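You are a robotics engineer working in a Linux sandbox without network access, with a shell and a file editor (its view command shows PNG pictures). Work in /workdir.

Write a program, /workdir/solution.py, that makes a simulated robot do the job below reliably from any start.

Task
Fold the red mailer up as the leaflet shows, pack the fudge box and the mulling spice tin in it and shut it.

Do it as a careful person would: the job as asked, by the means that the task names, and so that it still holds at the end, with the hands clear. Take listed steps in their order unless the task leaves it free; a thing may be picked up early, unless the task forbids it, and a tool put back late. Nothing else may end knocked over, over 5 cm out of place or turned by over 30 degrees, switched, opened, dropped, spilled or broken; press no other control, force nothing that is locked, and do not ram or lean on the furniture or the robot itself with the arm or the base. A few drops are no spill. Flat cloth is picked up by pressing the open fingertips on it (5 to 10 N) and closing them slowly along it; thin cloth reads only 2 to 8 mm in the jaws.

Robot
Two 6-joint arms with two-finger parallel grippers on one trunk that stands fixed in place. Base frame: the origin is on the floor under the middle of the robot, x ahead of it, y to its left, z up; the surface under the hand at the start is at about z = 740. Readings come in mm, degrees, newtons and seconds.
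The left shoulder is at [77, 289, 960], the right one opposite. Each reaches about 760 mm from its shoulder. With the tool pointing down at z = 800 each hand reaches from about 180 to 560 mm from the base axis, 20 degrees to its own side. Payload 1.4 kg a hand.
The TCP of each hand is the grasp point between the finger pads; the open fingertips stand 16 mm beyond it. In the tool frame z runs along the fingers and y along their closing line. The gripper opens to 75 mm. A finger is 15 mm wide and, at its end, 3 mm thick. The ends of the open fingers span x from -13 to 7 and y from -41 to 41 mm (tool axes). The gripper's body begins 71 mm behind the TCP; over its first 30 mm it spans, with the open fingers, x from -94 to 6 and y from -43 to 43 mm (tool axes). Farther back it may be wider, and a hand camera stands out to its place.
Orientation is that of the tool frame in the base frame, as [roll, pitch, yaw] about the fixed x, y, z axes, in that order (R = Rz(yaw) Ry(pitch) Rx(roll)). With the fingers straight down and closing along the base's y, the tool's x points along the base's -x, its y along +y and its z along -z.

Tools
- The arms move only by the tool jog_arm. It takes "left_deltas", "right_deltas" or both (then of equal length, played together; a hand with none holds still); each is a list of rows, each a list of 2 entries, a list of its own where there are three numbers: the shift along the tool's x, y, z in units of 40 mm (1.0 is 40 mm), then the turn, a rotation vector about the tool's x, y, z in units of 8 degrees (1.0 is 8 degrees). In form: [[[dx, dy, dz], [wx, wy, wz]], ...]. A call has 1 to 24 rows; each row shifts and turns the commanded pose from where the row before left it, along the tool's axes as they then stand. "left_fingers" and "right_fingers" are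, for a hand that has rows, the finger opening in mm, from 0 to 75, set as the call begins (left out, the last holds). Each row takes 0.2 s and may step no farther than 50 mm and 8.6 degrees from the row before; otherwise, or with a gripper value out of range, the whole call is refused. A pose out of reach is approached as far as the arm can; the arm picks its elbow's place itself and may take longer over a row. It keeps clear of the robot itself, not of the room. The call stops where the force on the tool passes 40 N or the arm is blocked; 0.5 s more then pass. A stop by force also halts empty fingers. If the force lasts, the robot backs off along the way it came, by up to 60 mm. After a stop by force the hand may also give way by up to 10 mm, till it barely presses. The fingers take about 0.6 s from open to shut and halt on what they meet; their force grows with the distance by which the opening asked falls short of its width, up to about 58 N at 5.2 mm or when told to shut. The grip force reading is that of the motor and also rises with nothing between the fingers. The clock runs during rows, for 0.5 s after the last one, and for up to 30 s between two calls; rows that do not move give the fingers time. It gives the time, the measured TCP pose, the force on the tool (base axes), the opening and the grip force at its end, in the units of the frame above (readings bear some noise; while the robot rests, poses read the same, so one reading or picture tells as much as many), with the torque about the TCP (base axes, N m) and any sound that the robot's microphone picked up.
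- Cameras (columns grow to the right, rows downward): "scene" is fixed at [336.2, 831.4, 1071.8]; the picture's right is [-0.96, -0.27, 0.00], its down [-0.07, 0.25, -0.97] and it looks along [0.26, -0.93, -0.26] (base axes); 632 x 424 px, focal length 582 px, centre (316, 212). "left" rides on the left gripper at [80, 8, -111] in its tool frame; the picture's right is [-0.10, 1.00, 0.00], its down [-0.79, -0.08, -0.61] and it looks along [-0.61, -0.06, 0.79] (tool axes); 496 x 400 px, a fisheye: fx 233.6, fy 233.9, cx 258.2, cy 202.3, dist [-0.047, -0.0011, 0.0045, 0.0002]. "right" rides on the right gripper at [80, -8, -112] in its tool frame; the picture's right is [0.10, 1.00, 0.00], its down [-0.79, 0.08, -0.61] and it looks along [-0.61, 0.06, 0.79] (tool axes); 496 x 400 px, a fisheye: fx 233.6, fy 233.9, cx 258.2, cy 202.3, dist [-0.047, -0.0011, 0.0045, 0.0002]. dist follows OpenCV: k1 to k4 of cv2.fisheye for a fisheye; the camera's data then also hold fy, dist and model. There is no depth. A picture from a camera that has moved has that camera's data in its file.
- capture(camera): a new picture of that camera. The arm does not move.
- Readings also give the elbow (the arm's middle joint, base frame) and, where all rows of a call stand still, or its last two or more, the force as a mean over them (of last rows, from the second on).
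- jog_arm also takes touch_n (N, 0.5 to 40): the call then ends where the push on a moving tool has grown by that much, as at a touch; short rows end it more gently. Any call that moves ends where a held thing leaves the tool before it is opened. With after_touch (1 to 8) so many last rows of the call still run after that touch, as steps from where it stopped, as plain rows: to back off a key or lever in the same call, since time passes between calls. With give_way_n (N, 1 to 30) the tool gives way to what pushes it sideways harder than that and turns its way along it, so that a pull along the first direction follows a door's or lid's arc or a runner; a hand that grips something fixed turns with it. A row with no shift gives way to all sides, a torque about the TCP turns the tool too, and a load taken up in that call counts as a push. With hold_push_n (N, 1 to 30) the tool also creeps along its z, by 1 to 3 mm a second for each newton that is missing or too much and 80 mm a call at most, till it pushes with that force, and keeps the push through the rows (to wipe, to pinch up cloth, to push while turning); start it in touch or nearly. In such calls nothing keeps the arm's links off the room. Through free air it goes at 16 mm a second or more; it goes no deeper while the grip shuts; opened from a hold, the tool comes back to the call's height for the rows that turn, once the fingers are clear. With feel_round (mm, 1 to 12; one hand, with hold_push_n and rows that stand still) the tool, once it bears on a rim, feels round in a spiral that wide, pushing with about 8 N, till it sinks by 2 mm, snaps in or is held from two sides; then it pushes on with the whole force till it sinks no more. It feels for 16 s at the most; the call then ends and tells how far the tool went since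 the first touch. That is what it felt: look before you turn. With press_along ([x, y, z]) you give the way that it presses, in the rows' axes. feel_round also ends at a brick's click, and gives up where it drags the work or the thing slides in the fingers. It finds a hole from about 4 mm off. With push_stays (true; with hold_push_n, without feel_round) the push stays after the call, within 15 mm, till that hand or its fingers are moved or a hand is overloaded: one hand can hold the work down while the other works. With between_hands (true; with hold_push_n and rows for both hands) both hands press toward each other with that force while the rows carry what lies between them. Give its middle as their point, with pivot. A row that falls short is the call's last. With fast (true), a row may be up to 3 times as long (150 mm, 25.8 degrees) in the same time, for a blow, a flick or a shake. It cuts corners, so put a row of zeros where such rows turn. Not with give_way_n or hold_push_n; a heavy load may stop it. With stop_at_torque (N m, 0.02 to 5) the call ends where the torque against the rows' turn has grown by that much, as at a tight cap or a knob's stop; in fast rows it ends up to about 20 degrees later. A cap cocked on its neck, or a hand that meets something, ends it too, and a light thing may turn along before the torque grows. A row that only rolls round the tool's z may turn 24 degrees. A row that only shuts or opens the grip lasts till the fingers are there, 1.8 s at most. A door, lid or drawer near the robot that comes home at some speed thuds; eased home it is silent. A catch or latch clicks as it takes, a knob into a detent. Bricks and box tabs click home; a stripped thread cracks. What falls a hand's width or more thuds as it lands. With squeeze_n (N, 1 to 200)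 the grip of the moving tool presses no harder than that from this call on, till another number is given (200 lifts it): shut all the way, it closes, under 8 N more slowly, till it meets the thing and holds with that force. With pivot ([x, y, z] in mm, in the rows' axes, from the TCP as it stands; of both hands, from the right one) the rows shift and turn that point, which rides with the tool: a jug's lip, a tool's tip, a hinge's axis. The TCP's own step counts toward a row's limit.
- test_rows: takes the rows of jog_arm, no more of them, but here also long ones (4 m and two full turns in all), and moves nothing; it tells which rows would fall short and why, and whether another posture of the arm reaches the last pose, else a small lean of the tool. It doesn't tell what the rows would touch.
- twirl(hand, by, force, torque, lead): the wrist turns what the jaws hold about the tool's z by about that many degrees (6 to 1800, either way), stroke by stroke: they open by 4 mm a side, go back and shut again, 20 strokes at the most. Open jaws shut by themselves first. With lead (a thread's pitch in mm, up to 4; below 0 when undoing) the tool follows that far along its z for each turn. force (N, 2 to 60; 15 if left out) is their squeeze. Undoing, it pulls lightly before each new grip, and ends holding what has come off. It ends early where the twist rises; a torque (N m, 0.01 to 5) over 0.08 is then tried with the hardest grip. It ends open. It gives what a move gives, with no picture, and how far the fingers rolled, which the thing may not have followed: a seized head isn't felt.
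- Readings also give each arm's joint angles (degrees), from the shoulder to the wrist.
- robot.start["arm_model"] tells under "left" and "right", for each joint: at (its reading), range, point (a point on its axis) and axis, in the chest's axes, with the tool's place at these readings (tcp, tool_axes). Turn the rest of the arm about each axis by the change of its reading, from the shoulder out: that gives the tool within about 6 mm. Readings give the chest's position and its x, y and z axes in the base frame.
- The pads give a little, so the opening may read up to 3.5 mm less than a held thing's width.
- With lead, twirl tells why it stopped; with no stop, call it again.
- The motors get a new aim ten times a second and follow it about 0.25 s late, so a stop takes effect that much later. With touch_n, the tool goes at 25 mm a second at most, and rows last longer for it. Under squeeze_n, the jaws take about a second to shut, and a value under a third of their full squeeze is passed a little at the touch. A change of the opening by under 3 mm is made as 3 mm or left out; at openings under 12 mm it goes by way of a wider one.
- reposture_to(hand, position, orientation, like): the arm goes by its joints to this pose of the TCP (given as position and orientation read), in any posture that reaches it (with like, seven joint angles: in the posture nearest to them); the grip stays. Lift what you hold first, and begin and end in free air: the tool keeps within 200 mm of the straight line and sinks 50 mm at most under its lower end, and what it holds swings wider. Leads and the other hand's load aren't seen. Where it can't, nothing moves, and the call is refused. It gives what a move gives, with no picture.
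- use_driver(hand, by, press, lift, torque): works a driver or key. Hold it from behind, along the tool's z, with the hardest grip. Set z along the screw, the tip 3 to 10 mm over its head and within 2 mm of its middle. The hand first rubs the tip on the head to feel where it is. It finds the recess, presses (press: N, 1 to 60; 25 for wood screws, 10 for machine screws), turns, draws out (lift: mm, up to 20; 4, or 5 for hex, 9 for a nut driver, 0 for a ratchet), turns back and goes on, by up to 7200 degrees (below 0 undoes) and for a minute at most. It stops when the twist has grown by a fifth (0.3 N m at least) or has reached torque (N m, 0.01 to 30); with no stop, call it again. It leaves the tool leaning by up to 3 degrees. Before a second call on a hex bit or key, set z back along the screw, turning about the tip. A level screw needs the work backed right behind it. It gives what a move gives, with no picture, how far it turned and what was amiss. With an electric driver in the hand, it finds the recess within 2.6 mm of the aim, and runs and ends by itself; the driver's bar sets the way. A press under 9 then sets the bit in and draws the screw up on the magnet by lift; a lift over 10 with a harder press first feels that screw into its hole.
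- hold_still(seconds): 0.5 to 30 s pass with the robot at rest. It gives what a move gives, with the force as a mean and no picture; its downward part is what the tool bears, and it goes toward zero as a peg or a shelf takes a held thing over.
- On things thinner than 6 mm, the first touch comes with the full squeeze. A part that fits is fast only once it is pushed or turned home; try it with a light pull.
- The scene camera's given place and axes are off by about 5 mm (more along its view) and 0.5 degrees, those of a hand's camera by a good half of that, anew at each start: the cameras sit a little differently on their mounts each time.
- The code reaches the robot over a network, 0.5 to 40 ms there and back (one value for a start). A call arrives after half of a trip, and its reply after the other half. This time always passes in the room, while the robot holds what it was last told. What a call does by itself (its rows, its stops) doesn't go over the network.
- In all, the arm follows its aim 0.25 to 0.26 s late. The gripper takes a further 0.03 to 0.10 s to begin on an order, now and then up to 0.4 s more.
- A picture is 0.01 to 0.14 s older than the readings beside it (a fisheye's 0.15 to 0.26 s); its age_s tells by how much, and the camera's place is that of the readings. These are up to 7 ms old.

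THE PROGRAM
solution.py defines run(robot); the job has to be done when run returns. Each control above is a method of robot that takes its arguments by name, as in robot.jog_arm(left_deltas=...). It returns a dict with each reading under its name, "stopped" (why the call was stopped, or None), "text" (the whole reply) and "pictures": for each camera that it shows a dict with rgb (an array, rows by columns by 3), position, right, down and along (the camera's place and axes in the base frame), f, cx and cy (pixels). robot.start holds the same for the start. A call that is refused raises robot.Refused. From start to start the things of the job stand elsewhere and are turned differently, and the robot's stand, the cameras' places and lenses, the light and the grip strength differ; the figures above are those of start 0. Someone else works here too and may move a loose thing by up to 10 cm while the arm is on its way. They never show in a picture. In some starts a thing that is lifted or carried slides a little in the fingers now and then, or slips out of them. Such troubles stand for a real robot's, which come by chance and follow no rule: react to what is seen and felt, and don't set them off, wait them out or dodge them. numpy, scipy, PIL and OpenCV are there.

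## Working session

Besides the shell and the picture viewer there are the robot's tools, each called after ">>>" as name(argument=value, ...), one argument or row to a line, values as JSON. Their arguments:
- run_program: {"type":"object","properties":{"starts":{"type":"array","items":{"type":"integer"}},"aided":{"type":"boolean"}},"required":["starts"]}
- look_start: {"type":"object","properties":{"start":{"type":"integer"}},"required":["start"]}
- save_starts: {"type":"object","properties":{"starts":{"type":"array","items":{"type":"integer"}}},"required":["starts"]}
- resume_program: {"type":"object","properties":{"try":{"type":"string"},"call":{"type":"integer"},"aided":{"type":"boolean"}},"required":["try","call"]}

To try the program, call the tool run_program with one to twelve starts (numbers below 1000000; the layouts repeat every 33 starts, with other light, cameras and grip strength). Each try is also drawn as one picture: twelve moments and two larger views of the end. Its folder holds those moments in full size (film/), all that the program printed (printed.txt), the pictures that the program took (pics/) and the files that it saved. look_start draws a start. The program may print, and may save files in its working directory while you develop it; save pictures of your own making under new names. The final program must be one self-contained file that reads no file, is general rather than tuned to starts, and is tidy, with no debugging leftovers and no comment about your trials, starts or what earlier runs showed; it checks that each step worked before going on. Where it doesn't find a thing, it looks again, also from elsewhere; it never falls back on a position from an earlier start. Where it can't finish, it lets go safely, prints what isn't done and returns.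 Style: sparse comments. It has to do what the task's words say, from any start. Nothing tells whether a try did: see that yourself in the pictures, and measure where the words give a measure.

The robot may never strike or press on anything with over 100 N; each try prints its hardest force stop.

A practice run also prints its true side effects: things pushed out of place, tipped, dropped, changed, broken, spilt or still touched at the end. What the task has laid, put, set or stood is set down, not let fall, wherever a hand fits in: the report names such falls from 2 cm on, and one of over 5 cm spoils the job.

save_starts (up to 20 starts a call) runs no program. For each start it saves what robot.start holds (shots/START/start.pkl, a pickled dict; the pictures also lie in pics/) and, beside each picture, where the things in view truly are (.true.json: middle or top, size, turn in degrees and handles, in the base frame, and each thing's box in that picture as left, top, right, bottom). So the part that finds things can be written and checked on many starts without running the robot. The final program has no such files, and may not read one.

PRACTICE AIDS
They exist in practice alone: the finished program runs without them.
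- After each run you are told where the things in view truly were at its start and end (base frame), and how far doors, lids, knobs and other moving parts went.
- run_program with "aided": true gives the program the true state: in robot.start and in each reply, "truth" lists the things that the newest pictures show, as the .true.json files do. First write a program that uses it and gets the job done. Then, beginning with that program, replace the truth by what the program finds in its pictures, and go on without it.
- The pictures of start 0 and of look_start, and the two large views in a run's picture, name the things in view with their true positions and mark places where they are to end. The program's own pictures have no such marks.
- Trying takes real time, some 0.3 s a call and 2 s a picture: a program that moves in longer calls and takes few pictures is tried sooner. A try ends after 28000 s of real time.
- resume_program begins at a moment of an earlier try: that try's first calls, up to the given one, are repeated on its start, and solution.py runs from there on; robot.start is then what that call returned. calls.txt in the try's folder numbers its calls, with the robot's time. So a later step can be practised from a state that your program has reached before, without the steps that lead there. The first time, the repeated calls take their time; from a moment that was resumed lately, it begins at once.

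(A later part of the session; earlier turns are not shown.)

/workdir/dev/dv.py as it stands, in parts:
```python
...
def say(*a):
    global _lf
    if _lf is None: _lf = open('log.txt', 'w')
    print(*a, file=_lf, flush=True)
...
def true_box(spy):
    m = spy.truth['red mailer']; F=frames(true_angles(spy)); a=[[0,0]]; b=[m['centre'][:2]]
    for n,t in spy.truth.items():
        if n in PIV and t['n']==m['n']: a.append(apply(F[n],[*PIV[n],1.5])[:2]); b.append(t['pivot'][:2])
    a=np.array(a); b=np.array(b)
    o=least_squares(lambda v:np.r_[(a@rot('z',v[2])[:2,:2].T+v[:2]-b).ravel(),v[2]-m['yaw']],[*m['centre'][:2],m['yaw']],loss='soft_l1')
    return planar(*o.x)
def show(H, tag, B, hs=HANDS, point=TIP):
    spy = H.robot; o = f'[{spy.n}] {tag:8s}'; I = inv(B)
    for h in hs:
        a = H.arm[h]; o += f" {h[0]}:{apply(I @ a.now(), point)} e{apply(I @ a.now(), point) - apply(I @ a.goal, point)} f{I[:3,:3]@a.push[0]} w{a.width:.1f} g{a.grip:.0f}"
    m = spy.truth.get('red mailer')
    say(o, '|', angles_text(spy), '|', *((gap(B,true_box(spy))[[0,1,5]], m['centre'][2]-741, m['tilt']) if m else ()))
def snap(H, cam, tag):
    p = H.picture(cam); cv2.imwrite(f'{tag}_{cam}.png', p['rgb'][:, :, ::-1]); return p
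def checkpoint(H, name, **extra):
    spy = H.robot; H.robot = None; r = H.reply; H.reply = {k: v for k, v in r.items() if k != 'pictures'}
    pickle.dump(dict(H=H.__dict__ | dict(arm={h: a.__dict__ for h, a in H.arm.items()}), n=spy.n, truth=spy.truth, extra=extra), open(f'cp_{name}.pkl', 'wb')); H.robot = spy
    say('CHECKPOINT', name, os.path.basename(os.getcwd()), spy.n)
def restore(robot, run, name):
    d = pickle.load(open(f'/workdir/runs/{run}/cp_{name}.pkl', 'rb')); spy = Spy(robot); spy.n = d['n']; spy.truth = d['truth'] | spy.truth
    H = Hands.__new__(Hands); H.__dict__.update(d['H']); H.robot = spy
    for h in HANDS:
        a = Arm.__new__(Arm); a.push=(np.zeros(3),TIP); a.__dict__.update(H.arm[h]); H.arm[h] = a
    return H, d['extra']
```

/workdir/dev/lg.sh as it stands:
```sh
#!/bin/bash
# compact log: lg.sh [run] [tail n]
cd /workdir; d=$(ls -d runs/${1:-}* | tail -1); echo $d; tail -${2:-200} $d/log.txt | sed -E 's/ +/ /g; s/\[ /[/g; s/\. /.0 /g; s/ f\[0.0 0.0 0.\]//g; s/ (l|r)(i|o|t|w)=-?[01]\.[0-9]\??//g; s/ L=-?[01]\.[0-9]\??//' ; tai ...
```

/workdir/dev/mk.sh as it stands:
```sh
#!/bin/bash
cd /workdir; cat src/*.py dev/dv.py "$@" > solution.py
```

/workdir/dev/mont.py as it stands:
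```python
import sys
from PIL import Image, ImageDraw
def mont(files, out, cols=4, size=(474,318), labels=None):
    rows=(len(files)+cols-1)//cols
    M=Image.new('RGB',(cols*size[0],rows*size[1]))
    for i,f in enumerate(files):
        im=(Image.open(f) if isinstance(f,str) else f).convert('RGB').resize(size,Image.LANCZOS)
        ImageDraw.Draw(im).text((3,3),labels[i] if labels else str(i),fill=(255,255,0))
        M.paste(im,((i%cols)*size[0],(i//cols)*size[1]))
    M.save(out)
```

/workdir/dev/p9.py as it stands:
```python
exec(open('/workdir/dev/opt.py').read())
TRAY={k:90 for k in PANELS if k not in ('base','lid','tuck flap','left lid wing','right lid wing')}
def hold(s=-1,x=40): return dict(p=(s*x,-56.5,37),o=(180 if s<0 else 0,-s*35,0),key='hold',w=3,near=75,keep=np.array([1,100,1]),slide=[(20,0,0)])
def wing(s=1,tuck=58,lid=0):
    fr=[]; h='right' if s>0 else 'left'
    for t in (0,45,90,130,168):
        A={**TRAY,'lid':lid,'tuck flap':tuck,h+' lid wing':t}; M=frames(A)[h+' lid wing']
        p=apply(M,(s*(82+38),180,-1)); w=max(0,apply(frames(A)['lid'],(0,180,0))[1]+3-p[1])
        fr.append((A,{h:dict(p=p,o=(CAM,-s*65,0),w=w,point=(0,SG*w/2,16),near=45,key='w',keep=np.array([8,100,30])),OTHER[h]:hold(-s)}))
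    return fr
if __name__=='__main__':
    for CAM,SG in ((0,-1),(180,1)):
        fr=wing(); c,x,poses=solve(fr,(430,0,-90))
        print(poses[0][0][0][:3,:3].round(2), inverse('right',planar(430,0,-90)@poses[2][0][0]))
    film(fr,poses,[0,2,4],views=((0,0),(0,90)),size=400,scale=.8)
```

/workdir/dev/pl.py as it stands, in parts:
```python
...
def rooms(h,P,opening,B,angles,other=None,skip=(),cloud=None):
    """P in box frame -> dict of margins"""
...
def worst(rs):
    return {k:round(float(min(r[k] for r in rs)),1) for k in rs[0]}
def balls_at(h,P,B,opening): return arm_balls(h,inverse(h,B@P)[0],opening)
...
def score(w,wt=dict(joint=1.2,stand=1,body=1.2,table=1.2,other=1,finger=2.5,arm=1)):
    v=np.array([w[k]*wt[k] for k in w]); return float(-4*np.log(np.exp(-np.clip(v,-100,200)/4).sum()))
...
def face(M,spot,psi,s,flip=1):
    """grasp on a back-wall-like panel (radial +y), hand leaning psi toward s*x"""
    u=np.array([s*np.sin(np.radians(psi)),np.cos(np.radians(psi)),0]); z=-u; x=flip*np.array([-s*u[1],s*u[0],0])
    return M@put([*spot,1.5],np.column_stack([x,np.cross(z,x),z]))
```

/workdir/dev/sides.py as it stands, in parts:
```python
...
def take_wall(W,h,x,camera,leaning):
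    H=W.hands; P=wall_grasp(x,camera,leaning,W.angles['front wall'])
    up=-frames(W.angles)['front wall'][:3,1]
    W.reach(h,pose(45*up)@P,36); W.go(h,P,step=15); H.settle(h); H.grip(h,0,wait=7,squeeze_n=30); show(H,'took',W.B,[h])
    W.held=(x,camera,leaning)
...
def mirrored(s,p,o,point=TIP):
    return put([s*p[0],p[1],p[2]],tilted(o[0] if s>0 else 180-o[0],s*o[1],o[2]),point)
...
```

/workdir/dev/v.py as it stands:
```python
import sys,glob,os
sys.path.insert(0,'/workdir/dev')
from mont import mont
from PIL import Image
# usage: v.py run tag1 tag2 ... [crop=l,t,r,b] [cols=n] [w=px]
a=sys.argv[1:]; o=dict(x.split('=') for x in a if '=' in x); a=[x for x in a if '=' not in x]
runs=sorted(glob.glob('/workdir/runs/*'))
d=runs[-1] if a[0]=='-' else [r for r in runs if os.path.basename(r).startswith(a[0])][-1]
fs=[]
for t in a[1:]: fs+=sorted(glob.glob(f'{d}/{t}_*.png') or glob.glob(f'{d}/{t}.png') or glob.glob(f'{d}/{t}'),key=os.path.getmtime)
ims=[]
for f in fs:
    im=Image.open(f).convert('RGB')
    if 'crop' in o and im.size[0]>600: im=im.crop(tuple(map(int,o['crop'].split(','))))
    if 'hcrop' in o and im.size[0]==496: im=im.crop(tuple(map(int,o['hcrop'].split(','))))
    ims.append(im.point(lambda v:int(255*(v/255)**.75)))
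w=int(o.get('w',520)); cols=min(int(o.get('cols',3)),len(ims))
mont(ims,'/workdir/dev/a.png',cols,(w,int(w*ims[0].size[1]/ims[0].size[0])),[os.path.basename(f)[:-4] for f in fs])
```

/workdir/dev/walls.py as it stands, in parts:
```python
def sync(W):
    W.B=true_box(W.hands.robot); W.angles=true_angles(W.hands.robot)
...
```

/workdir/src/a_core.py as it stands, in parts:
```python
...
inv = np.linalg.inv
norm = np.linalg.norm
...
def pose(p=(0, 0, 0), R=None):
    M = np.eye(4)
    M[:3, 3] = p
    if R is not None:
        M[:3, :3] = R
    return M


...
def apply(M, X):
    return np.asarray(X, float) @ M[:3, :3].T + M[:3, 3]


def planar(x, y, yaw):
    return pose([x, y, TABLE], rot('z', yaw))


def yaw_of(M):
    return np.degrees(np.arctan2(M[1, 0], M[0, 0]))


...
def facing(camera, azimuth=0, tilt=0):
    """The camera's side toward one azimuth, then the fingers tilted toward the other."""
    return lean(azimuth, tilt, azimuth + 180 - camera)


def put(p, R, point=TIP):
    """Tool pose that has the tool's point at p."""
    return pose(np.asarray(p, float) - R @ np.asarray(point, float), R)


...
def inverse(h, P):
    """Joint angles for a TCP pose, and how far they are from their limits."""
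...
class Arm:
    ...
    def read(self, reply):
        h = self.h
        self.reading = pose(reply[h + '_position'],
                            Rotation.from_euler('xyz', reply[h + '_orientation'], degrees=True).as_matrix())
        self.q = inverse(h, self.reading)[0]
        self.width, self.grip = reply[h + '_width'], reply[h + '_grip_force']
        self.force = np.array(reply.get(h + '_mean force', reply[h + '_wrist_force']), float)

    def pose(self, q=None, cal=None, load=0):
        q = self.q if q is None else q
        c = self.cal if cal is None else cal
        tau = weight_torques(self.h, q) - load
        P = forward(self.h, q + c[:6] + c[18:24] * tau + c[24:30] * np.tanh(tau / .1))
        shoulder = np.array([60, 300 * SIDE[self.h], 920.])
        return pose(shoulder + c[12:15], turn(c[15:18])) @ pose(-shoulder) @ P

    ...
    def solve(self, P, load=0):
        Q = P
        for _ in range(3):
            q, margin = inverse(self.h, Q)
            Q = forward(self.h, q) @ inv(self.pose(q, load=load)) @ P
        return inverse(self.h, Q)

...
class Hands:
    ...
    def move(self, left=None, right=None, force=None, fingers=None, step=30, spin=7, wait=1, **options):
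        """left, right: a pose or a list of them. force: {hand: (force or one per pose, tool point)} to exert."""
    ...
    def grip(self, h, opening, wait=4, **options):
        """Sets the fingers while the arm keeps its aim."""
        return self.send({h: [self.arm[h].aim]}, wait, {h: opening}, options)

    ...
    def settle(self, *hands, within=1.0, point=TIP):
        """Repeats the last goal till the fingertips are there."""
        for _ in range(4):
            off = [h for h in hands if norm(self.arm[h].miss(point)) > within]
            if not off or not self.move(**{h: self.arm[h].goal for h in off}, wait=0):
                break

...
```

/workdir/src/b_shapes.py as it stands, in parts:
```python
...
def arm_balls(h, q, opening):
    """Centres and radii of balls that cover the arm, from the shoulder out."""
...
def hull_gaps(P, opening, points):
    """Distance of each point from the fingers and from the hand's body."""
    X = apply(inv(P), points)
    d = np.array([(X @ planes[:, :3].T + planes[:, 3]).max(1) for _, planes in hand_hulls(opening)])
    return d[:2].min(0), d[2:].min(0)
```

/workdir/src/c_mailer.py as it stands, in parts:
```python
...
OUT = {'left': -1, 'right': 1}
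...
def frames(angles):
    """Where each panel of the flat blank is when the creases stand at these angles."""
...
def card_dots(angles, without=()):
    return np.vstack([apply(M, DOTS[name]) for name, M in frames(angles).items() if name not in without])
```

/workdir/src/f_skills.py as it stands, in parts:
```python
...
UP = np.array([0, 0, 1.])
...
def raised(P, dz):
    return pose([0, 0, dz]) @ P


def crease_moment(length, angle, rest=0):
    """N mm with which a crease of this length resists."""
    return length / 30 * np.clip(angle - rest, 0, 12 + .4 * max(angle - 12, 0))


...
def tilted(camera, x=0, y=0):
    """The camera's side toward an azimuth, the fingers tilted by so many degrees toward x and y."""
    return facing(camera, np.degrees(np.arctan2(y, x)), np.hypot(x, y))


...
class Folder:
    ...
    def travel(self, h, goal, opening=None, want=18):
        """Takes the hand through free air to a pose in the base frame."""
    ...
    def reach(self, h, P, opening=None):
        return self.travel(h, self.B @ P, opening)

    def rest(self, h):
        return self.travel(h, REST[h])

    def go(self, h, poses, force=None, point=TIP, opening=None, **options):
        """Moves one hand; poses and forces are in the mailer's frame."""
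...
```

```bash
cd /workdir; cat > dev/p10.py <<'EOF'
exec(open('/workdir/dev/p9.py').read().split("if __name__")[0])
B=planar(430,0,-90)
holds={'front49':put((-40,-56.5,37),tilted(180,49,0)),'side':put((-90,0,30),tilted(270,0,35)),'side0':put((-90,-10,30),tilted(270,0,15))}
res=[]
for psi in (0,20,35,50,65,75,85):
  for flip in (1,-1):
    for l0,l1 in ((0,0),(0,-20),(0,15)):
      for hn,HP in holds.items():
        hb=balls_at('left',HP,B,3); rs=[]
        x=np.interp(psi,(0,50,85),(30,50,55)); r=np.interp(psi,(0,85),(24,28))
        for t in (0,30,60,90,115):
            A={**TRAY,'lid':l0+(l1-l0)*t/115,'tuck flap':t}; P=face(frames(A)['tuck flap'],(x,229+r),psi,1,flip)
            rs.append(rooms('right',P,3,B,A,hb,skip=('tuck flap',)))
        w=worst(rs); res.append((score(w),psi,flip,l1,hn,w))
for r in sorted(res,key=lambda r:-r[0])[:25]: print(r)
EOF
python3 dev/p10.py
```

```text
(2.275900336571177, 85, -1, -20, 'front49', {'joint': 3.3, 'stand': 135.8, 'body': 5.5, 'finger': 9.6, 'table': 105.1, 'arm': 124.4, 'other': 119.5})
(2.275900336254168, 85, -1, -20, 'side', {'joint': 3.3, 'stand': 135.8, 'body': 5.5, 'finger': 9.6, 'table': 105.1, 'arm': 124.4, 'other': 95.3})
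(2.2759002959813763, 85, -1, -20, 'side0', {'joint': 3.3, 'stand': 135.8, 'body': 5.5, 'finger': 9.6, 'table': 105.1, 'arm': 124.4, 'other': 75.9})
(-3.866389942573467, 75, -1, -20, 'front49', {'joint': -3.2, 'stand': 129.1, 'body': 13.6, 'finger': 12.6, 'table': 111.9, 'arm': 133.0, 'other': 117.9})
(-3.8663899426778867, 75, -1, -20, 'side', {'joint': -3.2, 'stand': 129.1, 'body': 13.6, 'finger': 12.6, 'table': 111.9, 'arm': 133.0, 'other': 93.6})
(-3.866389956628008, 75, -1, -20, 'side0', {'joint': -3.2, 'stand': 129.1, 'body': 13.6, 'finger': 12.6, 'table': 111.9, 'arm': 133.0, 'other': 74.0})
(-4.682718800131024, 50, 1, -20, 'front49', {'joint': -3.3, 'stand': 129.1, 'body': 2.1, 'finger': 12.7, 'table': 115.9, 'arm': 129.7, 'other': 107.8})
(-4.682718800404913, 50, 1, -20, 'side', {'joint': -3.3, 'stand': 129.1, 'body': 2.1, 'finger': 12.7, 'table': 115.9, 'arm': 129.7, 'other': 88.9})
(-4.682718845454558, 50, 1, -20, 'side0', {'joint': -3.3, 'stand': 129.1, 'body': 2.1, 'finger': 12.7, 'table': 115.9, 'arm': 129.7, 'other': 68.5})
(-6.2378658287332645, 65, 1, -20, 'front49', {'joint': 5.2, 'stand': 130.2, 'body': -4.9, 'finger': 2.6, 'table': 117.5, 'arm': 118.6, 'other': 116.0})
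(-6.237865828823777, 65, 1, -20, 'side', {'joint': 5.2, 'stand': 130.2, 'body': -4.9, 'finger': 2.6, 'table': 117.5, 'arm': 118.6, 'other': 91.8})
(-6.237865841541355, 65, 1, -20, 'side0', {'joint': 5.2, 'stand': 130.2, 'body': -4.9, 'finger': 2.6, 'table': 117.5, 'arm': 118.6, 'other': 72.0})
(-9.156657176872848, 75, 1, -20, 'front49', {'joint': 0.0, 'stand': 102.6, 'body': -4.7, 'finger': -2.5, 'table': 107.3, 'arm': 114.4, 'other': 117.9})
(-9.156657176900671, 75, 1, -20, 'side', {'joint': 0.0, 'stand': 102.6, 'body': -4.7, 'finger': -2.5, 'table': 107.3, 'arm': 114.4, 'other': 93.6})
(-9.156657180617687, 75, 1, -20, 'side0', {'joint': 0.0, 'stand': 102.6, 'body': -4.7, 'finger': -2.5, 'table': 107.3, 'arm': 114.4, 'other': 74.0})
(-9.60123338306352, 65, -1, -20, 'front49', {'joint': -8.0, 'stand': 109.3, 'body': 19.5, 'finger': 12.1, 'table': 110.9, 'arm': 133.4, 'other': 108.5})
(-9.601233383109538, 65, -1, -20, 'side', {'joint': -8.0, 'stand': 109.3, 'body': 19.5, 'finger': 12.1, 'table': 110.9, 'arm': 133.4, 'other': 91.1})
(-9.601233388587744, 65, -1, -20, 'side0', {'joint': -8.0, 'stand': 109.3, 'body': 19.5, 'finger': 12.1, 'table': 110.9, 'arm': 133.4, 'other': 72.0})
(-10.575387899574766, 20, -1, -20, 'side0', {'joint': -8.8, 'stand': 58.5, 'body': 34.5, 'finger': 12.9, 'table': 110.9, 'arm': 104.9, 'other': 11.7})
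(-10.598543704274181, 20, -1, -20, 'front49', {'joint': -8.8, 'stand': 58.5, 'body': 34.5, 'finger': 12.9, 'table': 110.9, 'arm': 104.9, 'other': 8.0})
(-11.269252293500593, 20, -1, -20, 'side', {'joint': -8.8, 'stand': 58.5, 'body': 34.5, 'finger': 12.9, 'table': 110.9, 'arm': 104.9, 'other': -4.0})
(-11.646925002629743, 35, 1, -20, 'side', {'joint': -9.7, 'stand': 104.3, 'body': 11.5, 'finger': 15.5, 'table': 114.5, 'arm': 126.2, 'other': 66.9})
(-11.646925041317031, 35, 1, -20, 'side0', {'joint': -9.7, 'stand': 104.3, 'body': 11.5, 'finger': 15.5, 'table': 114.5, 'arm': 126.2, 'other': 61.1})
(-11.646925043908437, 35, 1, -20, 'front49', {'joint': -9.7, 'stand': 104.3, 'body': 11.5, 'finger': 15.5, 'table': 114.5, 'arm': 126.2, 'other': 60.9})
(-13.379722494659093, 75, 1, 0, 'front49', {'joint': -9.9, 'stand': 103.5, 'body': -4.7, 'finger': -2.5, 'table': 83.5, 'arm': 114.7, 'other': 101.8})
```

```bash
cd /workdir; cat > dev/p10.py <<'EOF'
exec(open('/workdir/dev/p9.py').read().split("if __name__")[0])
holds={'front49':put((-40,-56.5,37),tilted(180,49,0)),'side0':put((-90,-10,30),tilted(270,0,15))}
res=[]
for B in (planar(430,0,-90),planar(430,-60,-90),planar(430,-60,-70)):
 for psi in (0,20,35,50):
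  for flip in (1,-1):
    for l0,l1 in ((0,-20),(0,-35)):
      for hn,HP in holds.items():
        hb=balls_at('left',HP,B,3); rs=[]; qs=[]
        x=np.interp(psi,(0,50,85),(30,50,55)); r=np.interp(psi,(0,85),(24,28))
        for t in (0,30,60,90,115):
            A={**TRAY,'lid':l0+(l1-l0)*t/115,'tuck flap':t}; P=face(frames(A)['tuck flap'],(x,229+r),psi,1,flip)
            rs.append(rooms('right',P,3,B,A,hb,skip=('tuck flap',))); qs.append(inverse('right',B@P)[0].round())
        w=worst(rs); res.append((round(score(w),1),B[1,3],round(yaw_of(B)),psi,flip,l1,hn,w,qs[0],qs[-1]))
for r in sorted(res,key=lambda r:-r[0])[:14]: print(*r)
print()
for r in sorted([r for r in res if r[1]==0],key=lambda r:-r[0])[:8]: print(*r)
EOF
python3 dev/p10.py
```

```text
17.7 0.0 -90 35 -1 -35 front49 {'joint': 15.0, 'stand': 109.9, 'body': 34.4, 'finger': 11.5, 'table': 126.5, 'arm': 136.4, 'other': 42.6} [ 24.  42.  56.  67.  58. -62.] [ 33.  36. 135. -73.  87. -85.]
17.7 0.0 -90 35 -1 -35 side0 {'joint': 15.0, 'stand': 109.9, 'body': 34.4, 'finger': 11.5, 'table': 126.5, 'arm': 136.4, 'other': 40.8} [ 24.  42.  56.  67.  58. -62.] [ 33.  36. 135. -73.  87. -85.]
14.7 -60.0 -90 20 1 -35 side0 {'joint': 12.5, 'stand': 118.1, 'body': 26.3, 'finger': 15.3, 'table': 120.8, 'arm': 130.8, 'other': 26.6} [ 13.  37.  67.  71.  71. 104.] [ 18.  35. 140. -75.  87.  93.]
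14.6 0.0 -90 50 -1 -35 front49 {'joint': 12.3, 'stand': 121.9, 'body': 27.1, 'finger': 11.5, 'table': 124.1, 'arm': 141.9, 'other': 78.3} [ 18.  35.  72.  53.  43. -63.] [ 24.  37. 135. -76.  63. -86.]
14.6 0.0 -90 50 -1 -35 side0 {'joint': 12.3, 'stand': 121.9, 'body': 27.1, 'finger': 11.5, 'table': 124.1, 'arm': 141.9, 'other': 68.5} [ 18.  35.  72.  53.  43. -63.] [ 24.  37. 135. -76.  63. -86.]
14.5 -60.0 -90 20 1 -35 front49 {'joint': 12.5, 'stand': 118.1, 'body': 26.3, 'finger': 15.3, 'table': 120.8, 'arm': 130.8, 'other': 24.1} [ 13.  37.  67.  71.  71. 104.] [ 18.  35. 140. -75.  87.  93.]
12.8 -60.0 -90 35 -1 -35 front49 {'joint': 10.7, 'stand': 105.5, 'body': 34.4, 'finger': 11.5, 'table': 126.5, 'arm': 136.2, 'other': 42.6} [ 17.  37.  63.  69.  57. -70.] [ 24.  34. 142. -77.  78. -86.]
12.7 -60.0 -90 35 -1 -35 side0 {'joint': 10.7, 'stand': 105.5, 'body': 34.4, 'finger': 11.5, 'table': 126.5, 'arm': 136.2, 'other': 34.2} [ 17.  37.  63.  69.  57. -70.] [ 24.  34. 142. -77.  78. -86.]
12.3 -60.0 -90 35 1 -35 front49 {'joint': 14.2, 'stand': 130.2, 'body': 11.5, 'finger': 15.5, 'table': 115.7, 'arm': 134.7, 'other': 66.9} [ 7. 36. 76. 63. 55. 99.] [  9.  38. 135. -74.  64.  92.]
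12.3 -60.0 -90 35 1 -35 side0 {'joint': 14.2, 'stand': 130.2, 'body': 11.5, 'finger': 15.5, 'table': 115.7, 'arm': 134.7, 'other': 53.8} [ 7. 36. 76. 63. 55. 99.] [  9.  38. 135. -74.  64.  92.]
12.2 -60.0 -90 50 -1 -35 front49 {'joint': 10.2, 'stand': 119.0, 'body': 27.1, 'finger': 11.5, 'table': 124.1, 'arm': 138.1, 'other': 78.3} [ 10.  34.  74.  60.  41. -74.] [ 14.  35. 140. -78.  54. -87.]
12.2 -60.0 -90 50 -1 -35 side0 {'joint': 10.2, 'stand': 119.0, 'body': 27.1, 'finger': 11.5, 'table': 124.1, 'arm': 138.1, 'other': 61.2} [ 10.  34.  74.  60.  41. -74.] [ 14.  35. 140. -78.  54. -87.]
9.8 0.0 -90 35 1 -35 front49 {'joint': 9.7, 'stand': 135.0, 'body': 11.5, 'finger': 15.5, 'table': 115.7, 'arm': 131.7, 'other': 66.9} [ 15.  37.  75.  58.  56. 108.] [ 19.  40. 131. -72.  73.  93.]
9.8 0.0 -90 35 1 -35 side0 {'joint': 9.7, 'stand': 135.0, 'body': 11.5, 'finger': 15.5, 'table': 115.7, 'arm': 131.7, 'other': 61.1} [ 15.  37.  75.  58.  56. 108.] [ 19.  40. 131. -72.  73.  93.]

17.7 0.0 -90 35 -1 -35 front49 {'joint': 15.0, 'stand': 109.9, 'body': 34.4, 'finger': 11.5, 'table': 126.5, 'arm': 136.4, 'other': 42.6} [ 24.  42.  56.  67.  58. -62.] [ 33.  36. 135. -73.  87. -85.]
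17.7 0.0 -90 35 -1 -35 side0 {'joint': 15.0, 'stand': 109.9, 'body': 34.4, 'finger': 11.5, 'table': 126.5, 'arm': 136.4, 'other': 40.8} [ 24.  42.  56.  67.  58. -62.] [ 33.  36. 135. -73.  87. -85.]
14.6 0.0 -90 50 -1 -35 front49 {'joint': 12.3, 'stand': 121.9, 'body': 27.1, 'finger': 11.5, 'table': 124.1, 'arm': 141.9, 'other': 78.3} [ 18.  35.  72.  53.  43. -63.] [ 24.  37. 135. -76.  63. -86.]
14.6 0.0 -90 50 -1 -35 side0 {'joint': 12.3, 'stand': 121.9, 'body': 27.1, 'finger': 11.5, 'table': 124.1, 'arm': 141.9, 'other': 68.5} [ 18.  35.  72.  53.  43. -63.] [ 24.  37. 135. -76.  63. -86.]
9.8 0.0 -90 35 1 -35 front49 {'joint': 9.7, 'stand': 135.0, 'body': 11.5, 'finger': 15.5, 'table': 115.7, 'arm': 131.7, 'other': 66.9} [ 15.  37.  75.  58.  56. 108.] [ 19.  40. 131. -72.  73.  93.]
9.8 0.0 -90 35 1 -35 side0 {'joint': 9.7, 'stand': 135.0, 'body': 11.5, 'finger': 15.5, 'table': 115.7, 'arm': 131.7, 'other': 61.1} [ 15.  37.  75.  58.  56. 108.] [ 19.  40. 131. -72.  73.  93.]
7.8 0.0 -90 20 1 -35 side0 {'joint': 6.5, 'stand': 120.7, 'body': 26.3, 'finger': 15.3, 'table': 120.8, 'arm': 129.2, 'other': 29.9} [ 20.  41.  60.  71.  71. 112.] [ 27.  37. 134. -72.  97.  95.]
7.7 0.0 -90 20 1 -35 front49 {'joint': 6.5, 'stand': 120.7, 'body': 26.3, 'finger': 15.3, 'table': 120.8, 'arm': 129.2, 'other': 24.1} [ 20.  41.  60.  71.  71. 112.] [ 27.  37. 134. -72.  97.  95.]
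```

```bash
cd /workdir; cat > dev/p11.py <<'EOF'
exec(open('/workdir/dev/p9.py').read().split("if __name__")[0])
def closing(cam,cam2):
    fr=[]
    for l,t,tl in ((-12,58,0),(15,68,10),(38,90,30),(55,110,50),(66,106,55)):
        A={**TRAY,'lid':l,'tuck flap':t,'left lid wing':90,'right lid wing':90}; M=frames(A)['tuck flap']
        fr.append((A,{'right':dict(p=apply(M,(0,229+38,-3)),o=(cam,0,tl),w=0,near=14),'left':dict(p=(0,61,42),o=(cam2,0,-55),w=0,key='stop',near=14)}))
    return fr
if __name__=='__main__':
  for cam,cam2,B in ((180,180,(400,-40,-20)),(180,180,(400,-20,-45)),(200,200,(400,0,-90)),(0,200,(400,0,-90)),(270,180,(400,-40,-20))):
    fr=closing(cam,cam2); c,x,poses=solve(fr,B,smooth=120,free_box=(100,100,30))
EOF
python3 dev/p11.py
```

```text
cost 0.01 box [400. -40. -20.]
0 r p[  0.  55. 201.] o[179.   2.  14.]  | l p[ 0. 61. 42.] o[182.   0. -56.]  
1 r p[  0.  -9. 179.] o[179.   1.  20.]  | l p[ 0. 61. 42.] o[182.   0. -56.]  
2 r p[  0. -44. 131.] o[180.   1.  28.]  | l p[ 0. 61. 42.] o[182.   0. -56.]  
3 r p[  0. -47.  92.] o[180.   0.  35.]  | l p[ 0. 61. 42.] o[182.   0. -56.]  
4 r p[  0. -53.  72.] o[180.   0.  39.]  | l p[ 0. 61. 42.] o[182.   0. -56.]  
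cost 0.04 box [395. -19. -42.]
0 r p[  0.  55. 201.] o[179.   0.  14.]  | l p[ 0. 61. 42.] o[188.  19. -51.]  
1 r p[  0.  -9. 179.] o[179.  -0.  20.]  | l p[ 0. 61. 42.] o[188.  19. -51.]  
2 r p[  0. -44. 131.] o[179.  -0.  28.]  | l p[ 0. 61. 42.] o[188.  19. -51.]  
3 r p[  0. -47.  92.] o[179.  -0.  35.]  | l p[ 0. 61. 42.] o[188.  19. -51.]  
4 r p[  0. -53.  72.] o[179.  -0.  39.]  | l p[ 0. 61. 42.] o[188.  19. -51.]  
cost 1.46 box [336. 115. -68.]
0 r p[  0.  55. 201.] o[220. -30.  10.] j14 f2 | l p[ 0. 61. 42.] o[218.  35. -41.] j15 b9 
1 r p[  0.  -9. 179.] o[210. -11.   9.]  | l p[ 0. 61. 42.] o[218.  35. -41.] j15 
2 r p[  0. -44. 131.] o[209.   2.  24.]  | l p[ 0. 61. 42.] o[218.  35. -41.] j15 
3 r p[  0. -47.  92.] o[215.  -1.  35.]  | l p[ 0. 61. 42.] o[218.  35. -41.] j15 
4 r p[  0. -53.  72.] o[205.  -5.  35.] s26 f3 | l p[ 0. 61. 42.] o[218.  35. -41.] j15 
cost 1.50 box [322.  -3. -48.]
0 r p[  0.  55. 201.] o[-1. -1. 13.]  | l p[ 0. 61. 42.] o[244.   2. -44.] j15 b10 t14 
1 r p[  0.  -9. 179.] o[-2. -3. 17.]  | l p[ 0. 61. 42.] o[244.   2. -44.] j15 t14 
2 r p[  0. -44. 131.] o[-3. -5. 23.]  | l p[ 0. 61. 42.] o[244.   2. -44.] j15 t14 
3 r p[  0. -47.  92.] o[-5. -9. 27.]  | l p[ 0. 61. 42.] o[244.   2. -44.] j15 t14 
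4 r p[  0. -53.  72.] o[ -9. -14.  27.]  | l p[ 0. 61. 42.] o[244.   2. -44.] j15 t14 
cost 0.02 box [400. -40. -20.]
0 r p[  0.  55. 201.] o[270.   1.  20.]  | l p[ 0. 61. 42.] o[182.   0. -57.]  
1 r p[  0.  -9. 179.] o[270.   0.  26.]  | l p[ 0. 61. 42.] o[182.   0. -57.]  
2 r p[  0. -44. 131.] o[270.   0.  36.]  | l p[ 0. 61. 42.] o[182.   0. -57.]  
3 r p[  0. -47.  92.] o[270.  -0.  47.]  | l p[ 0. 61. 42.] o[182.   0. -57.]  
4 r p[  0. -53.  72.] o[270.  -0.  53.]  | l p[ 0. 61. 42.] o[182.   0. -57.]  
```

```bash
cd /workdir; cat > dev/lid.py <<'EOF'


def pack(W,h,name,z,width):
    H=W.hands; t=H.robot.truth[name]; s=OUT[h]
    az=t['yaw']+180*round((180-t['yaw'])/180)
    P=put([*t['centre'][:2],745],facing(az))
    W.travel(h,raised(P,60),75); H.move(**{h:P},step=15); H.settle(h); H.grip(h,0,wait=9,squeeze_n=9); say('grip',H.arm[h].width,H.arm[h].grip)
    Q=put([-s*0,-2,z+5],facing(90-90*s))
    H.move(**{h:raised(P,95)})
    W.go(h,[pose([s*150,-30,90])@Q,pose([0,-10,95-z])@Q,raised(Q,25)],step=30); H.settle(h); show(H,'above',W.B,[h]); snap(H,h,'above')
    W.go(h,raised(Q,-1),step=6); show(H,'down',W.B,[h]); say(H.robot.truth[name])
    H.grip(h,width+8,squeeze_n=200); W.go(h,[raised(Q,30),pose([0,-15,110])@Q]); say(H.robot.truth[name]); W.rest(h)
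def face_grasp(M,spot,psi,s,flip):
    u=np.array([s*np.sin(np.radians(psi)),np.cos(np.radians(psi)),0]); z=-u; x=flip*np.array([-s*u[1],s*u[0],0])
    return M@put([*spot,1.5],np.column_stack([x,np.cross(z,x),z]))
def fold_tuck(W,peak=115,back=-35):
    H=W.hands; h='right'; l0=W.angles['lid']
    at=lambda l,t:face_grasp(frames({**W.angles,'lid':l,'tuck flap':t})['tuck flap'],(40,229+20),35,1,-1)
    P=at(l0,0); W.reach(h,P@pose([0,0,-65]),40); W.go(h,P,step=20); H.settle(h); H.grip(h,0,wait=6,squeeze_n=30); show(H,'tuck',W.B)
    for t in (20,45,70,95,peak):
        l=l0+(back-l0)*t/peak; F=(crease_moment(154,t)+crease_moment(164,-l))/110
        W.go(h,at(l,t),force=-F*frames({**W.angles,'lid':l})['lid'][:3,2]); show(H,'t%d'%t,W.B,[h])
    snap(H,'scene','tuck')
    P=at(-12,62); W.go(h,P); show(H,'back',W.B,[h]); H.grip(h,30,squeeze_n=200); W.go(h,P@pose([0,0,-70])); show(H,'off',W.B,[h])
def fold_wing(W,side,peak=168,r=38):
    H=W.hands; s=OUT[side]; name=side+' lid wing'; L=frames(W.angles)['lid']; up=L@inv(frames({'back wall':90})['lid'])
    R=up[:3,:3]@mirrored(s,(0,0,0),(180,-69,-7))[:3,:3]
    def at(t):
        M=frames({**W.angles,name:t})[name]; p=apply(M,(s*(82+r),180,0))
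        w=max(0,(p-apply(L,(0,180,-1)))@L[:3,2]); way=np.sign(R[:,1]@L[:3,2])
        pt=(0,way*(w/2+(3 if t<60 else 0)),16)
        return put(p,R,pt),w,pt,M[:3,2]*crease_moment(99,t)/r
    P=pose(-16*L[:3,2])@at(0)[0]
    W.reach(side,P@pose([0,0,-60]),0); W.go(side,P); show(H,'behind',W.B,[side])
    for t in (15,35,55,75,95,115,135,152,peak):
        P,w,pt,f=at(t); W.go(side,P,force=f*np.clip((125-t)/50,0,1),point=pt,opening=w,step=10,wait=3); show(H,'w%d'%t,W.B,[side],pt)
        if t in (55,115,peak): snap(H,side,'w%d'%t)
    H.grip(side,0,squeeze_n=30); show(H,'pinch',W.B,[side]); snap(H,'scene','wing')
    for t in (140,110,85):
        P,w,pt,f=at(t); W.go(side,P,opening=w+6,step=15,wait=2,squeeze_n=200)
    W.go(side,P@pose([0,0,-60])); show(H,'done',W.B,[side])
EOF
cat > dev/e27.py <<'EOF'
def run(robot):
    H,x=restore(robot,'051_start2','tray'); spy=H.robot; W=Folder(H,true_box(spy)); sync(W)
    pack(W,'left','fudge box',3,42); sync(W); pack(W,'right','mulling spice tin',21,48); sync(W)
    checkpoint(H,'packed',B=W.B)
    take_wall(W,'left',-40,180,42); W.go('left',W.at('left'),force=-5*UP); sync(W)
    fold_tuck(W); sync(W); checkpoint(H,'tuck',B=W.B)
    fold_wing(W,'right')
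EOF
dev/mk.sh dev/flat.py dev/walls.py dev/sides.py dev/lid.py dev/e27.py
```

```text
(no output)
```

>>> resume_program(
  try="051_start2",
  call=305,
  aided=true,
)

```text
start 2: the program crashed; ended at 539 s after 41 calls; force stops 0; side effects: gift box front is still touched; mulling spice tin was let fall 3 cm into its place; picture: runs/052_start2/film.png
truly, at the start (base frame, mm): red mailer middle [394.0, 55.0, 741.0], turned -88.0 degrees; fudge box middle [485.0, 322.0, 749.0], turned 28.0 degrees; red mailer inside top [398.0, 55.0, 743.0], turned -88.0 degrees; mulling spice tin middle [320.0, -296.0, 749.0], turned -126.0 degrees; red mailer right front ear middle [312.0, -63.0, 741.0], turned to -0.0 degrees (shut 90.0, open 0.0); red mailer right inner wall middle [402.0, -139.0, 741.0], turned to 0.0 degrees (shut 90.0, open 0.0); red mailer right wall top middle [401.0, -105.0, 741.0], turned to 0.0 degrees (shut 90.0, open 0.0); red mailer right outer wall middle [399.0, -70.0, 741.0], turned to -0.0 degrees (shut 90.0, open 0.0); red mailer front wall middle [306.0, 51.0, 741.0], turned to 0.0 degrees (shut 90.0, open 0.0); red mailer right back ear middle [485.0, -56.0, 741.0], turned to 0.0 degrees (shut 90.0, open 0.0); red mailer back wall middle [482.0, 59.0, 741.0], turned to -0.0 degrees (shut 90.0, open 0.0); red mailer right lid wing middle [573.0, -43.0, 741.0], turned to 0.0 degrees (shut 90.0, open 0.0); red mailer left front ear middle [303.0, 166.0, 741.0], turned to -0.0 degrees (shut 90.0, open 0.0); red mailer left outer wall middle [389.0, 180.0, 741.0], turned to -0.0 degrees (shut 90.0, open 0.0); red mailer lid middle [568.0, 62.0, 741.0], turned to -0.0 degrees (shut 90.0, open 0.0); red mailer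 left inner wall middle [386.0, 249.0, 741.0], turned to 0.0 degrees (shut 90.0, open 0.0)
truly, at the end (base frame, mm): red mailer middle [435.0, -2.0, 742.0], turned -90.0 degrees; fudge box middle [426.0, -8.0, 752.0], turned -93.0 degrees; red mailer inside top [439.0, -2.0, 743.0], turned -90.0 degrees; mulling spice tin middle [406.0, -440.0, 749.0], turned -174.0 degrees; red mailer front wall middle [378.0, -2.0, 773.0], turned to 89.6 degrees (shut 90.0, open 0.0); red mailer left inner wall middle [435.0, 84.0, 774.0], turned to 89.4 degrees (shut 90.0, open 0.0); red mailer left wall top middle [435.0, 88.0, 805.0], turned to 89.9 degrees (shut 90.0, open 0.0); red mailer left outer wall middle [435.0, 91.0, 774.0], turned to 89.6 degrees (shut 90.0, open 0.0); red mailer back wall middle [492.0, -2.0, 774.0], turned to 89.3 degrees (shut 90.0, open 0.0); red mailer lid middle [494.0, -2.0, 860.0], turned to -1.1 degrees (shut 90.0, open 0.0); red mailer left lid wing middle [494.0, 103.0, 860.0], turned to -0.0 degrees (shut 90.0, open 0.0); red mailer right inner wall middle [435.0, -89.0, 775.0], turned to 100.4 degrees (shut 90.0, open 0.0); red mailer right wall top middle [435.0, -92.0, 806.0], turned to 78.8 degrees (shut 90.0, open 0.0); red mailer right outer wall middle [435.0, -96.0, 774.0], turned to 89.7 degrees (shut 90.0, open 0.0); red mailer tuck flap middle [496.0, -2.0, 943.0], turned to -0.1 degrees (shut 90.0, open 0.0); red mailer right lid wing middle [493.0, -108.0, 860.0], turned to 0.0 degrees (shut 90.0, open 0.0)
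truly, parts that move: red mailer right front ear turns from 90 (shut) to 0 (open) degrees: -0 at the start, -0 to 89.8 on the way, 89.5 at the end; red mailer right inner wall turns from 90 (shut) to 0 (open) degrees: 0 at the start, 0 to 100.8 on the way, 100.4 at the end; red mailer right wall top turns from 90 (shut) to 0 (open) degrees: 0 at the start, 0 to 79.5 on the way, 78.8 at the end; red mailer right outer wall turns from 90 (shut) to 0 (open) degrees: -0 at the start, -0 to 90.3 on the way, 89.7 at the end; red mailer front wall turns from 90 (shut) to 0 (open) degrees: 0 at the start, 0 to 89.6 on the way, 89.6 at the end; red mailer right back ear turns from 90 (shut) to 0 (open) degrees: 0 at the start, 0 to 0 on the way, 0 at the end; red mailer back wall turns from 90 (shut) to 0 (open) degrees: -0 at the start, -0 to 89.3 on the way, 89.3 at the end; red mailer right lid wing turns from 90 (shut) to 0 (open) degrees: 0 at the start, 0 to 0 on the way, 0 at the end
Traceback (most recent call last):
  File "solution.py", line 1036, in run
    fold_tuck(W); sync(W); checkpoint(H,'tuck',B=W.B)
    ~~~~~~~~~^^^
  File "solution.py", line 1008, in fold_tuck
    P=at(l0,0); W.reach(h,P@pose([0,0,-65]),40); W.go(h,P,step=20); H.settle(h); H.grip(h,0,wait=6,squeeze_n=30); show(H,'tuck',W.B)
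                ~~~~~~~^^^^^^^^^^^^^^^^^^^^^^^^
  File "solution.py", line 676, in reach
    return self.travel(h, self.B @ P, opening)
           ~~~~~~~~~~~^^^^^^^^^^^^^^^^^^^^^^^^
  File "solution.py", line 673, in travel
    return self.hands.move(**{h: best[1]}, fingers=fingers, step=45, spin=8.3, squeeze_n=200)
           ~~~~~~~~~~~~~~~^^^^^^^^^^^^^^^^^^^^^^^^^^^^^^^^^^^^^^^^^^^^^^^^^^^^^^^^^^^^^^^^^^^
  File "solution.py", line 333, in move
    aims[h], heading[h] = self.aims_for(h, poses[h], pushes, point)
                          ~~~~~~~~~~~~~^^^^^^^^^^^^^^^^^^^^^^^^^^^^
  File "solution.py", line 359, in aims_for
    raise Trouble('a pose is out of the %s arm\'s reach' % h)
<run_path>.Trouble: a pose is out of the right arm's reach
```

```bash
cd /workdir; dev/lg.sh | cut -c1-260 | head -40; python3 dev/v.py - above cols=2 w=496
```

```text
runs/052_start2
grip 40.5 10.9
[315] above l:[-1.1 -3.3 32.0 ] e[-1.1 -1.3 -1.0 ] w40.5 g12 | B=89.2 F=89.6 lbe=89.5? lfe=89.5 li=89.4 lo=89.6 lt=89.9 rbe=89.5? rfe=89.5 ri=100.4 ro=89.7 rt=78.8 | [-0.2 5.2 3.2] 0.0 0
[317] down l:[2.9 -2.4 8.6] e[2.9 -0.4 1.6] w40.5 g11 | B=89.2 F=89.6 lbe=89.5? lfe=89.5? li=89.4 lo=89.6 lt=89.9 rbe=89.5? rfe=89.5 ri=100.4 ro=89.7 rt=78.8 | [-0.4 5.5 3.5] 0.0 0
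{'name': 'fudge box', 'centre': [420.0, -7.0, 755.0], 'size': [125.0, 42.0, 18.0], 'yaw': -90.0, 'tilt': 1, 'foot_top_z': [745.0, 764.0], 'n': 317}
{'name': 'fudge box', 'centre': [419.0, -7.0, 752.0], 'size': [125.0, 42.0, 18.0], 'yaw': -91.0, 'tilt': 0, 'foot_top_z': [743.0, 761.0], 'n': 319}
grip 48.1 7.8
 ! 328 ['stopped in row 5 (right hand): the held thing left the tool; the commanded pose is now the measured one']
[333] above r:[-0.4 -1.9 49.9] e[-0.4 0.1 -1.1] w0.0 g8 | B=89.2 F=89.4 lbe=89.5? lfe=89.5? li=89.4 lo=89.6 lt=89.9 rbe=89.5? rfe=89.5 ri=100.4 ro=89.7 rt=78.8 | [1.3 1.6 -1.2] 0.0 0
[335] down r:[0.4 -4.0 22.4] e[0.4 -2.0 -2.6] w0.0 g8 | B=89.2 F=89.4 lbe=89.5 lfe=89.5? li=89.4 lo=89.6 lt=89.9 rbe=89.5? rfe=89.5? ri=100.4 ro=89.7 rt=78.8 | [2.5 3.4 -2.9] 0.0 0
{'name': 'mulling spice tin', 'centre': [406.0, -440.0, 749.0], 'size': [80.0, 48.0, 18.0], 'yaw': -174.0, 'tilt': 0, 'foot_top_z': [740.0, 758.0], 'n': 335}
{'name': 'mulling spice tin', 'centre': [406.0, -440.0, 749.0], 'size': [80.0, 48.0, 18.0], 'yaw': -174.0, 'tilt': 0, 'foot_top_z': [740.0, 758.0], 'n': 337}
CHECKPOINT packed 052_start2 338
[345] took l:[-38.3 -52.4 40.1] e[1.7 4.4 2.6] w2.7 g30 | B=89.3 F=89.6 lbe=89.5 lfe=89.5? li=89.4 lo=89.6 lt=89.9 rbe=89.5? rfe=89.5? ri=100.4 ro=89.7 rt=78.8 | [-0.6 4.2 0.2] 1.0 0
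  File "solution.py", line 1008, in fold_tuck
    P=at(l0,0); W.reach(h,P@pose([0,0,-65]),40); W.go(h,P,step=20); H.settle(h); H.grip(h,0,wait=6,squeeze_n=30); show(H,'tuck',W.B)
                ~~~~~~~^^^^^^^^^^^^^^^^^^^^^^^^
  File "solution.py", line 676, in reach
    return self.travel(h, self.B @ P, opening)
           ~~~~~~~~~~~^^^^^^^^^^^^^^^^^^^^^^^^
  File "solution.py", line 673, in travel
    return self.hands.move(**{h: best[1]}, fingers=fingers, step=45, spin=8.3, squeeze_n=200)
           ~~~~~~~~~~~~~~~^^^^^^^^^^^^^^^^^^^^^^^^^^^^^^^^^^^^^^^^^^^^^^^^^^^^^^^^^^^^^^^^^^^
  File "solution.py", line 333, in move
    aims[h], heading[h] = self.aims_for(h, poses[h], pushes, point)
                          ~~~~~~~~~~~~~^^^^^^^^^^^^^^^^^^^^^^^^^^^^
  File "solution.py", line 359, in aims_for
    raise Trouble('a pose is out of the %s arm\'s reach' % h)
<run_path>.Trouble: a pose is out of the right arm's reach
```

View /workdir/dev/a.png

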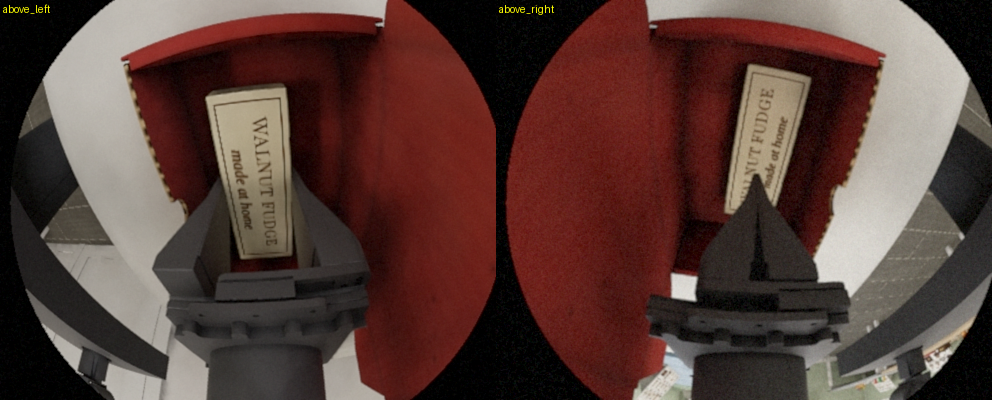

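```bash
cd /workdir; cat > dev/p12.py <<'EOF'
exec(open('/workdir/dev/p9.py').read().split("if __name__")[0])
X=card_dots(TRAY)
for h,z in (('left',8),('right',26)):
  s=OUT[h]
  for B in (planar(423,0,-90),planar(400,0,-90-s*20),planar(400,0,-90-s*35)):
    for tx,ty,y in ((0,0,-2),(0,8,3),(-s*15,0,-2),(s*15,0,-2),(-s*15,8,3)):
      out=[]
      for dz in (0,25,80):
        P=put([0,y,z+dz],tilted(90-90*s,tx,ty)); q,m=inverse(h,B@P); b=arm_balls(h,q,50); bb=apply(inv(B),b[:16,:3])
        d=(norm(bb[:,None]-X[None],axis=2)-b[:16,3:]).min(1); f,body=hull_gaps(P,56,X)
        out.append(f'j{m:.0f} arm{d.min():.0f}#{d.argmin()} f{f.min():.0f} b{body.min():.0f}')
      print(h,round(yaw_of(B)),tx,ty,*out,sep=' | ')
P=face(frames({**TRAY,'lid':-1})['tuck flap'],(40,229+20),35,1,-1); B=planar(435,-2,-90)
print(inverse('right',B@P),inverse('right',B@P@pose([0,0,-65])))
EOF
python3 dev/p12.py
```

```text
left | -90 | 0 | 0 | j18 arm-15#14 f5 b7 | j16 arm-14#15 f8 b16 | j11 arm18#15 f8 b16
left | -90 | 0 | 8 | j29 arm-2#15 f0 b1 | j27 arm-0#15 f10 b18 | j22 arm29#15 f11 b18
left | -90 | 15 | 0 | j40 arm-33#15 f4 b13 | j38 arm-30#15 f8 b16 | j32 arm25#15 f8 b16
left | -90 | -15 | 0 | j-5 arm-18#15 f4 b-6 | j-6 arm1#15 f8 b9 | j-11 arm27#15 f8 b16
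left | -90 | 15 | 8 | j52 arm-12#15 f-0 b8 | j50 arm-9#15 f8 b18 | j44 arm35#15 f11 b18
left | -70 | 0 | 0 | j21 arm6#14 f5 b7 | j20 arm10#15 f8 b16 | j14 arm32#15 f8 b16
left | -70 | 0 | 8 | j28 arm25#15 f0 b1 | j26 arm26#15 f10 b18 | j21 arm46#15 f11 b18
left | -70 | 15 | 0 | j51 arm-13#15 f4 b13 | j49 arm-11#15 f8 b16 | j42 arm33#15 f8 b16
left | -70 | -15 | 0 | j-8 arm1#15 f4 b-6 | j-8 arm12#15 f8 b9 | j-13 arm38#15 f8 b16
left | -70 | 15 | 8 | j58 arm11#15 f-0 b8 | j56 arm13#15 f8 b18 | j49 arm47#15 f11 b18
left | -55 | 0 | 0 | j19 arm20#15 f5 b7 | j18 arm26#15 f8 b16 | j12 arm44#15 f8 b16
left | -55 | 0 | 8 | j22 arm40#15 f0 b1 | j21 arm44#15 f10 b18 | j15 arm59#15 f11 b18
left | -55 | 15 | 0 | j52 arm6#15 f4 b13 | j50 arm8#15 f8 b16 | j44 arm44#15 f8 b16
left | -55 | -15 | 0 | j-12 arm14#15 f4 b-6 | j-13 arm21#15 f8 b9 | j-17 arm41#15 f8 b16
left | -55 | 15 | 8 | j55 arm30#15 f-0 b8 | j53 arm32#15 f8 b18 | j47 arm59#15 f11 b18
right | -90 | 0 | 0 | j17 arm-14#15 f8 b16 | j15 arm-7#15 f8 b16 | j8 arm35#15 f8 b16
right | -90 | 0 | 8 | j28 arm-2#15 f7 b17 | j26 arm5#15 f12 b18 | j19 arm44#15 f11 b18
right | -90 | -15 | 0 | j39 arm-32#15 f8 b16 | j36 arm-12#15 f8 b16 | j29 arm43#15 f8 b16
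right | -90 | 15 | 0 | j-6 arm-5#15 f8 b3 | j-7 arm16#15 f8 b16 | j-13 arm32#15 f8 b16
right | -90 | -15 | 8 | j51 arm-12#15 f5 b18 | j48 arm2#15 f11 b18 | j41 arm52#15 f11 b18
right | -110 | 0 | 0 | j20 arm9#15 f8 b16 | j18 arm14#15 f8 b16 | j12 arm46#15 f8 b16
right | -110 | 0 | 8 | j27 arm26#15 f7 b17 | j25 arm30#15 f12 b18 | j18 arm58#15 f11 b18
right | -110 | -15 | 0 | j50 arm-13#15 f8 b16 | j47 arm0#15 f8 b16 | j39 arm51#15 f8 b16
right | -110 | 15 | 0 | j-8 arm8#15 f8 b3 | j-9 arm24#15 f8 b16 | j-15 arm41#15 f8 b16
right | -110 | -15 | 8 | j57 arm12#15 f5 b18 | j55 arm21#15 f11 b18 | j45 arm63#15 f11 b18
right | -125 | 0 | 0 | j18 arm25#14 f8 b16 | j16 arm29#15 f8 b16 | j10 arm56#15 f8 b16
right | -125 | 0 | 8 | j21 arm43#14 f7 b17 | j19 arm47#15 f12 b18 | j13 arm69#15 f11 b18
right | -125 | -15 | 0 | j51 arm7#15 f8 b16 | j48 arm16#15 f8 b16 | j40 arm59#15 f8 b16
right | -125 | 15 | 0 | j-12 arm18#15 f8 b3 | j-14 arm31#15 f8 b16 | j-19 arm43#15 f8 b16
right | -125 | -15 | 8 | j54 arm31#15 f5 b18 | j52 arm38#15 f11 b18 | j43 arm73#15 f11 b18
(array([ 23.4,  45.2,  50.7,  69.4,  57.9, -62. ]), np.float64(13.268964856695703)) (array([ 19.2,  47.6,  33.8,  86.6,  56.9, -66.9]), np.float64(1.3665671582932077))
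```

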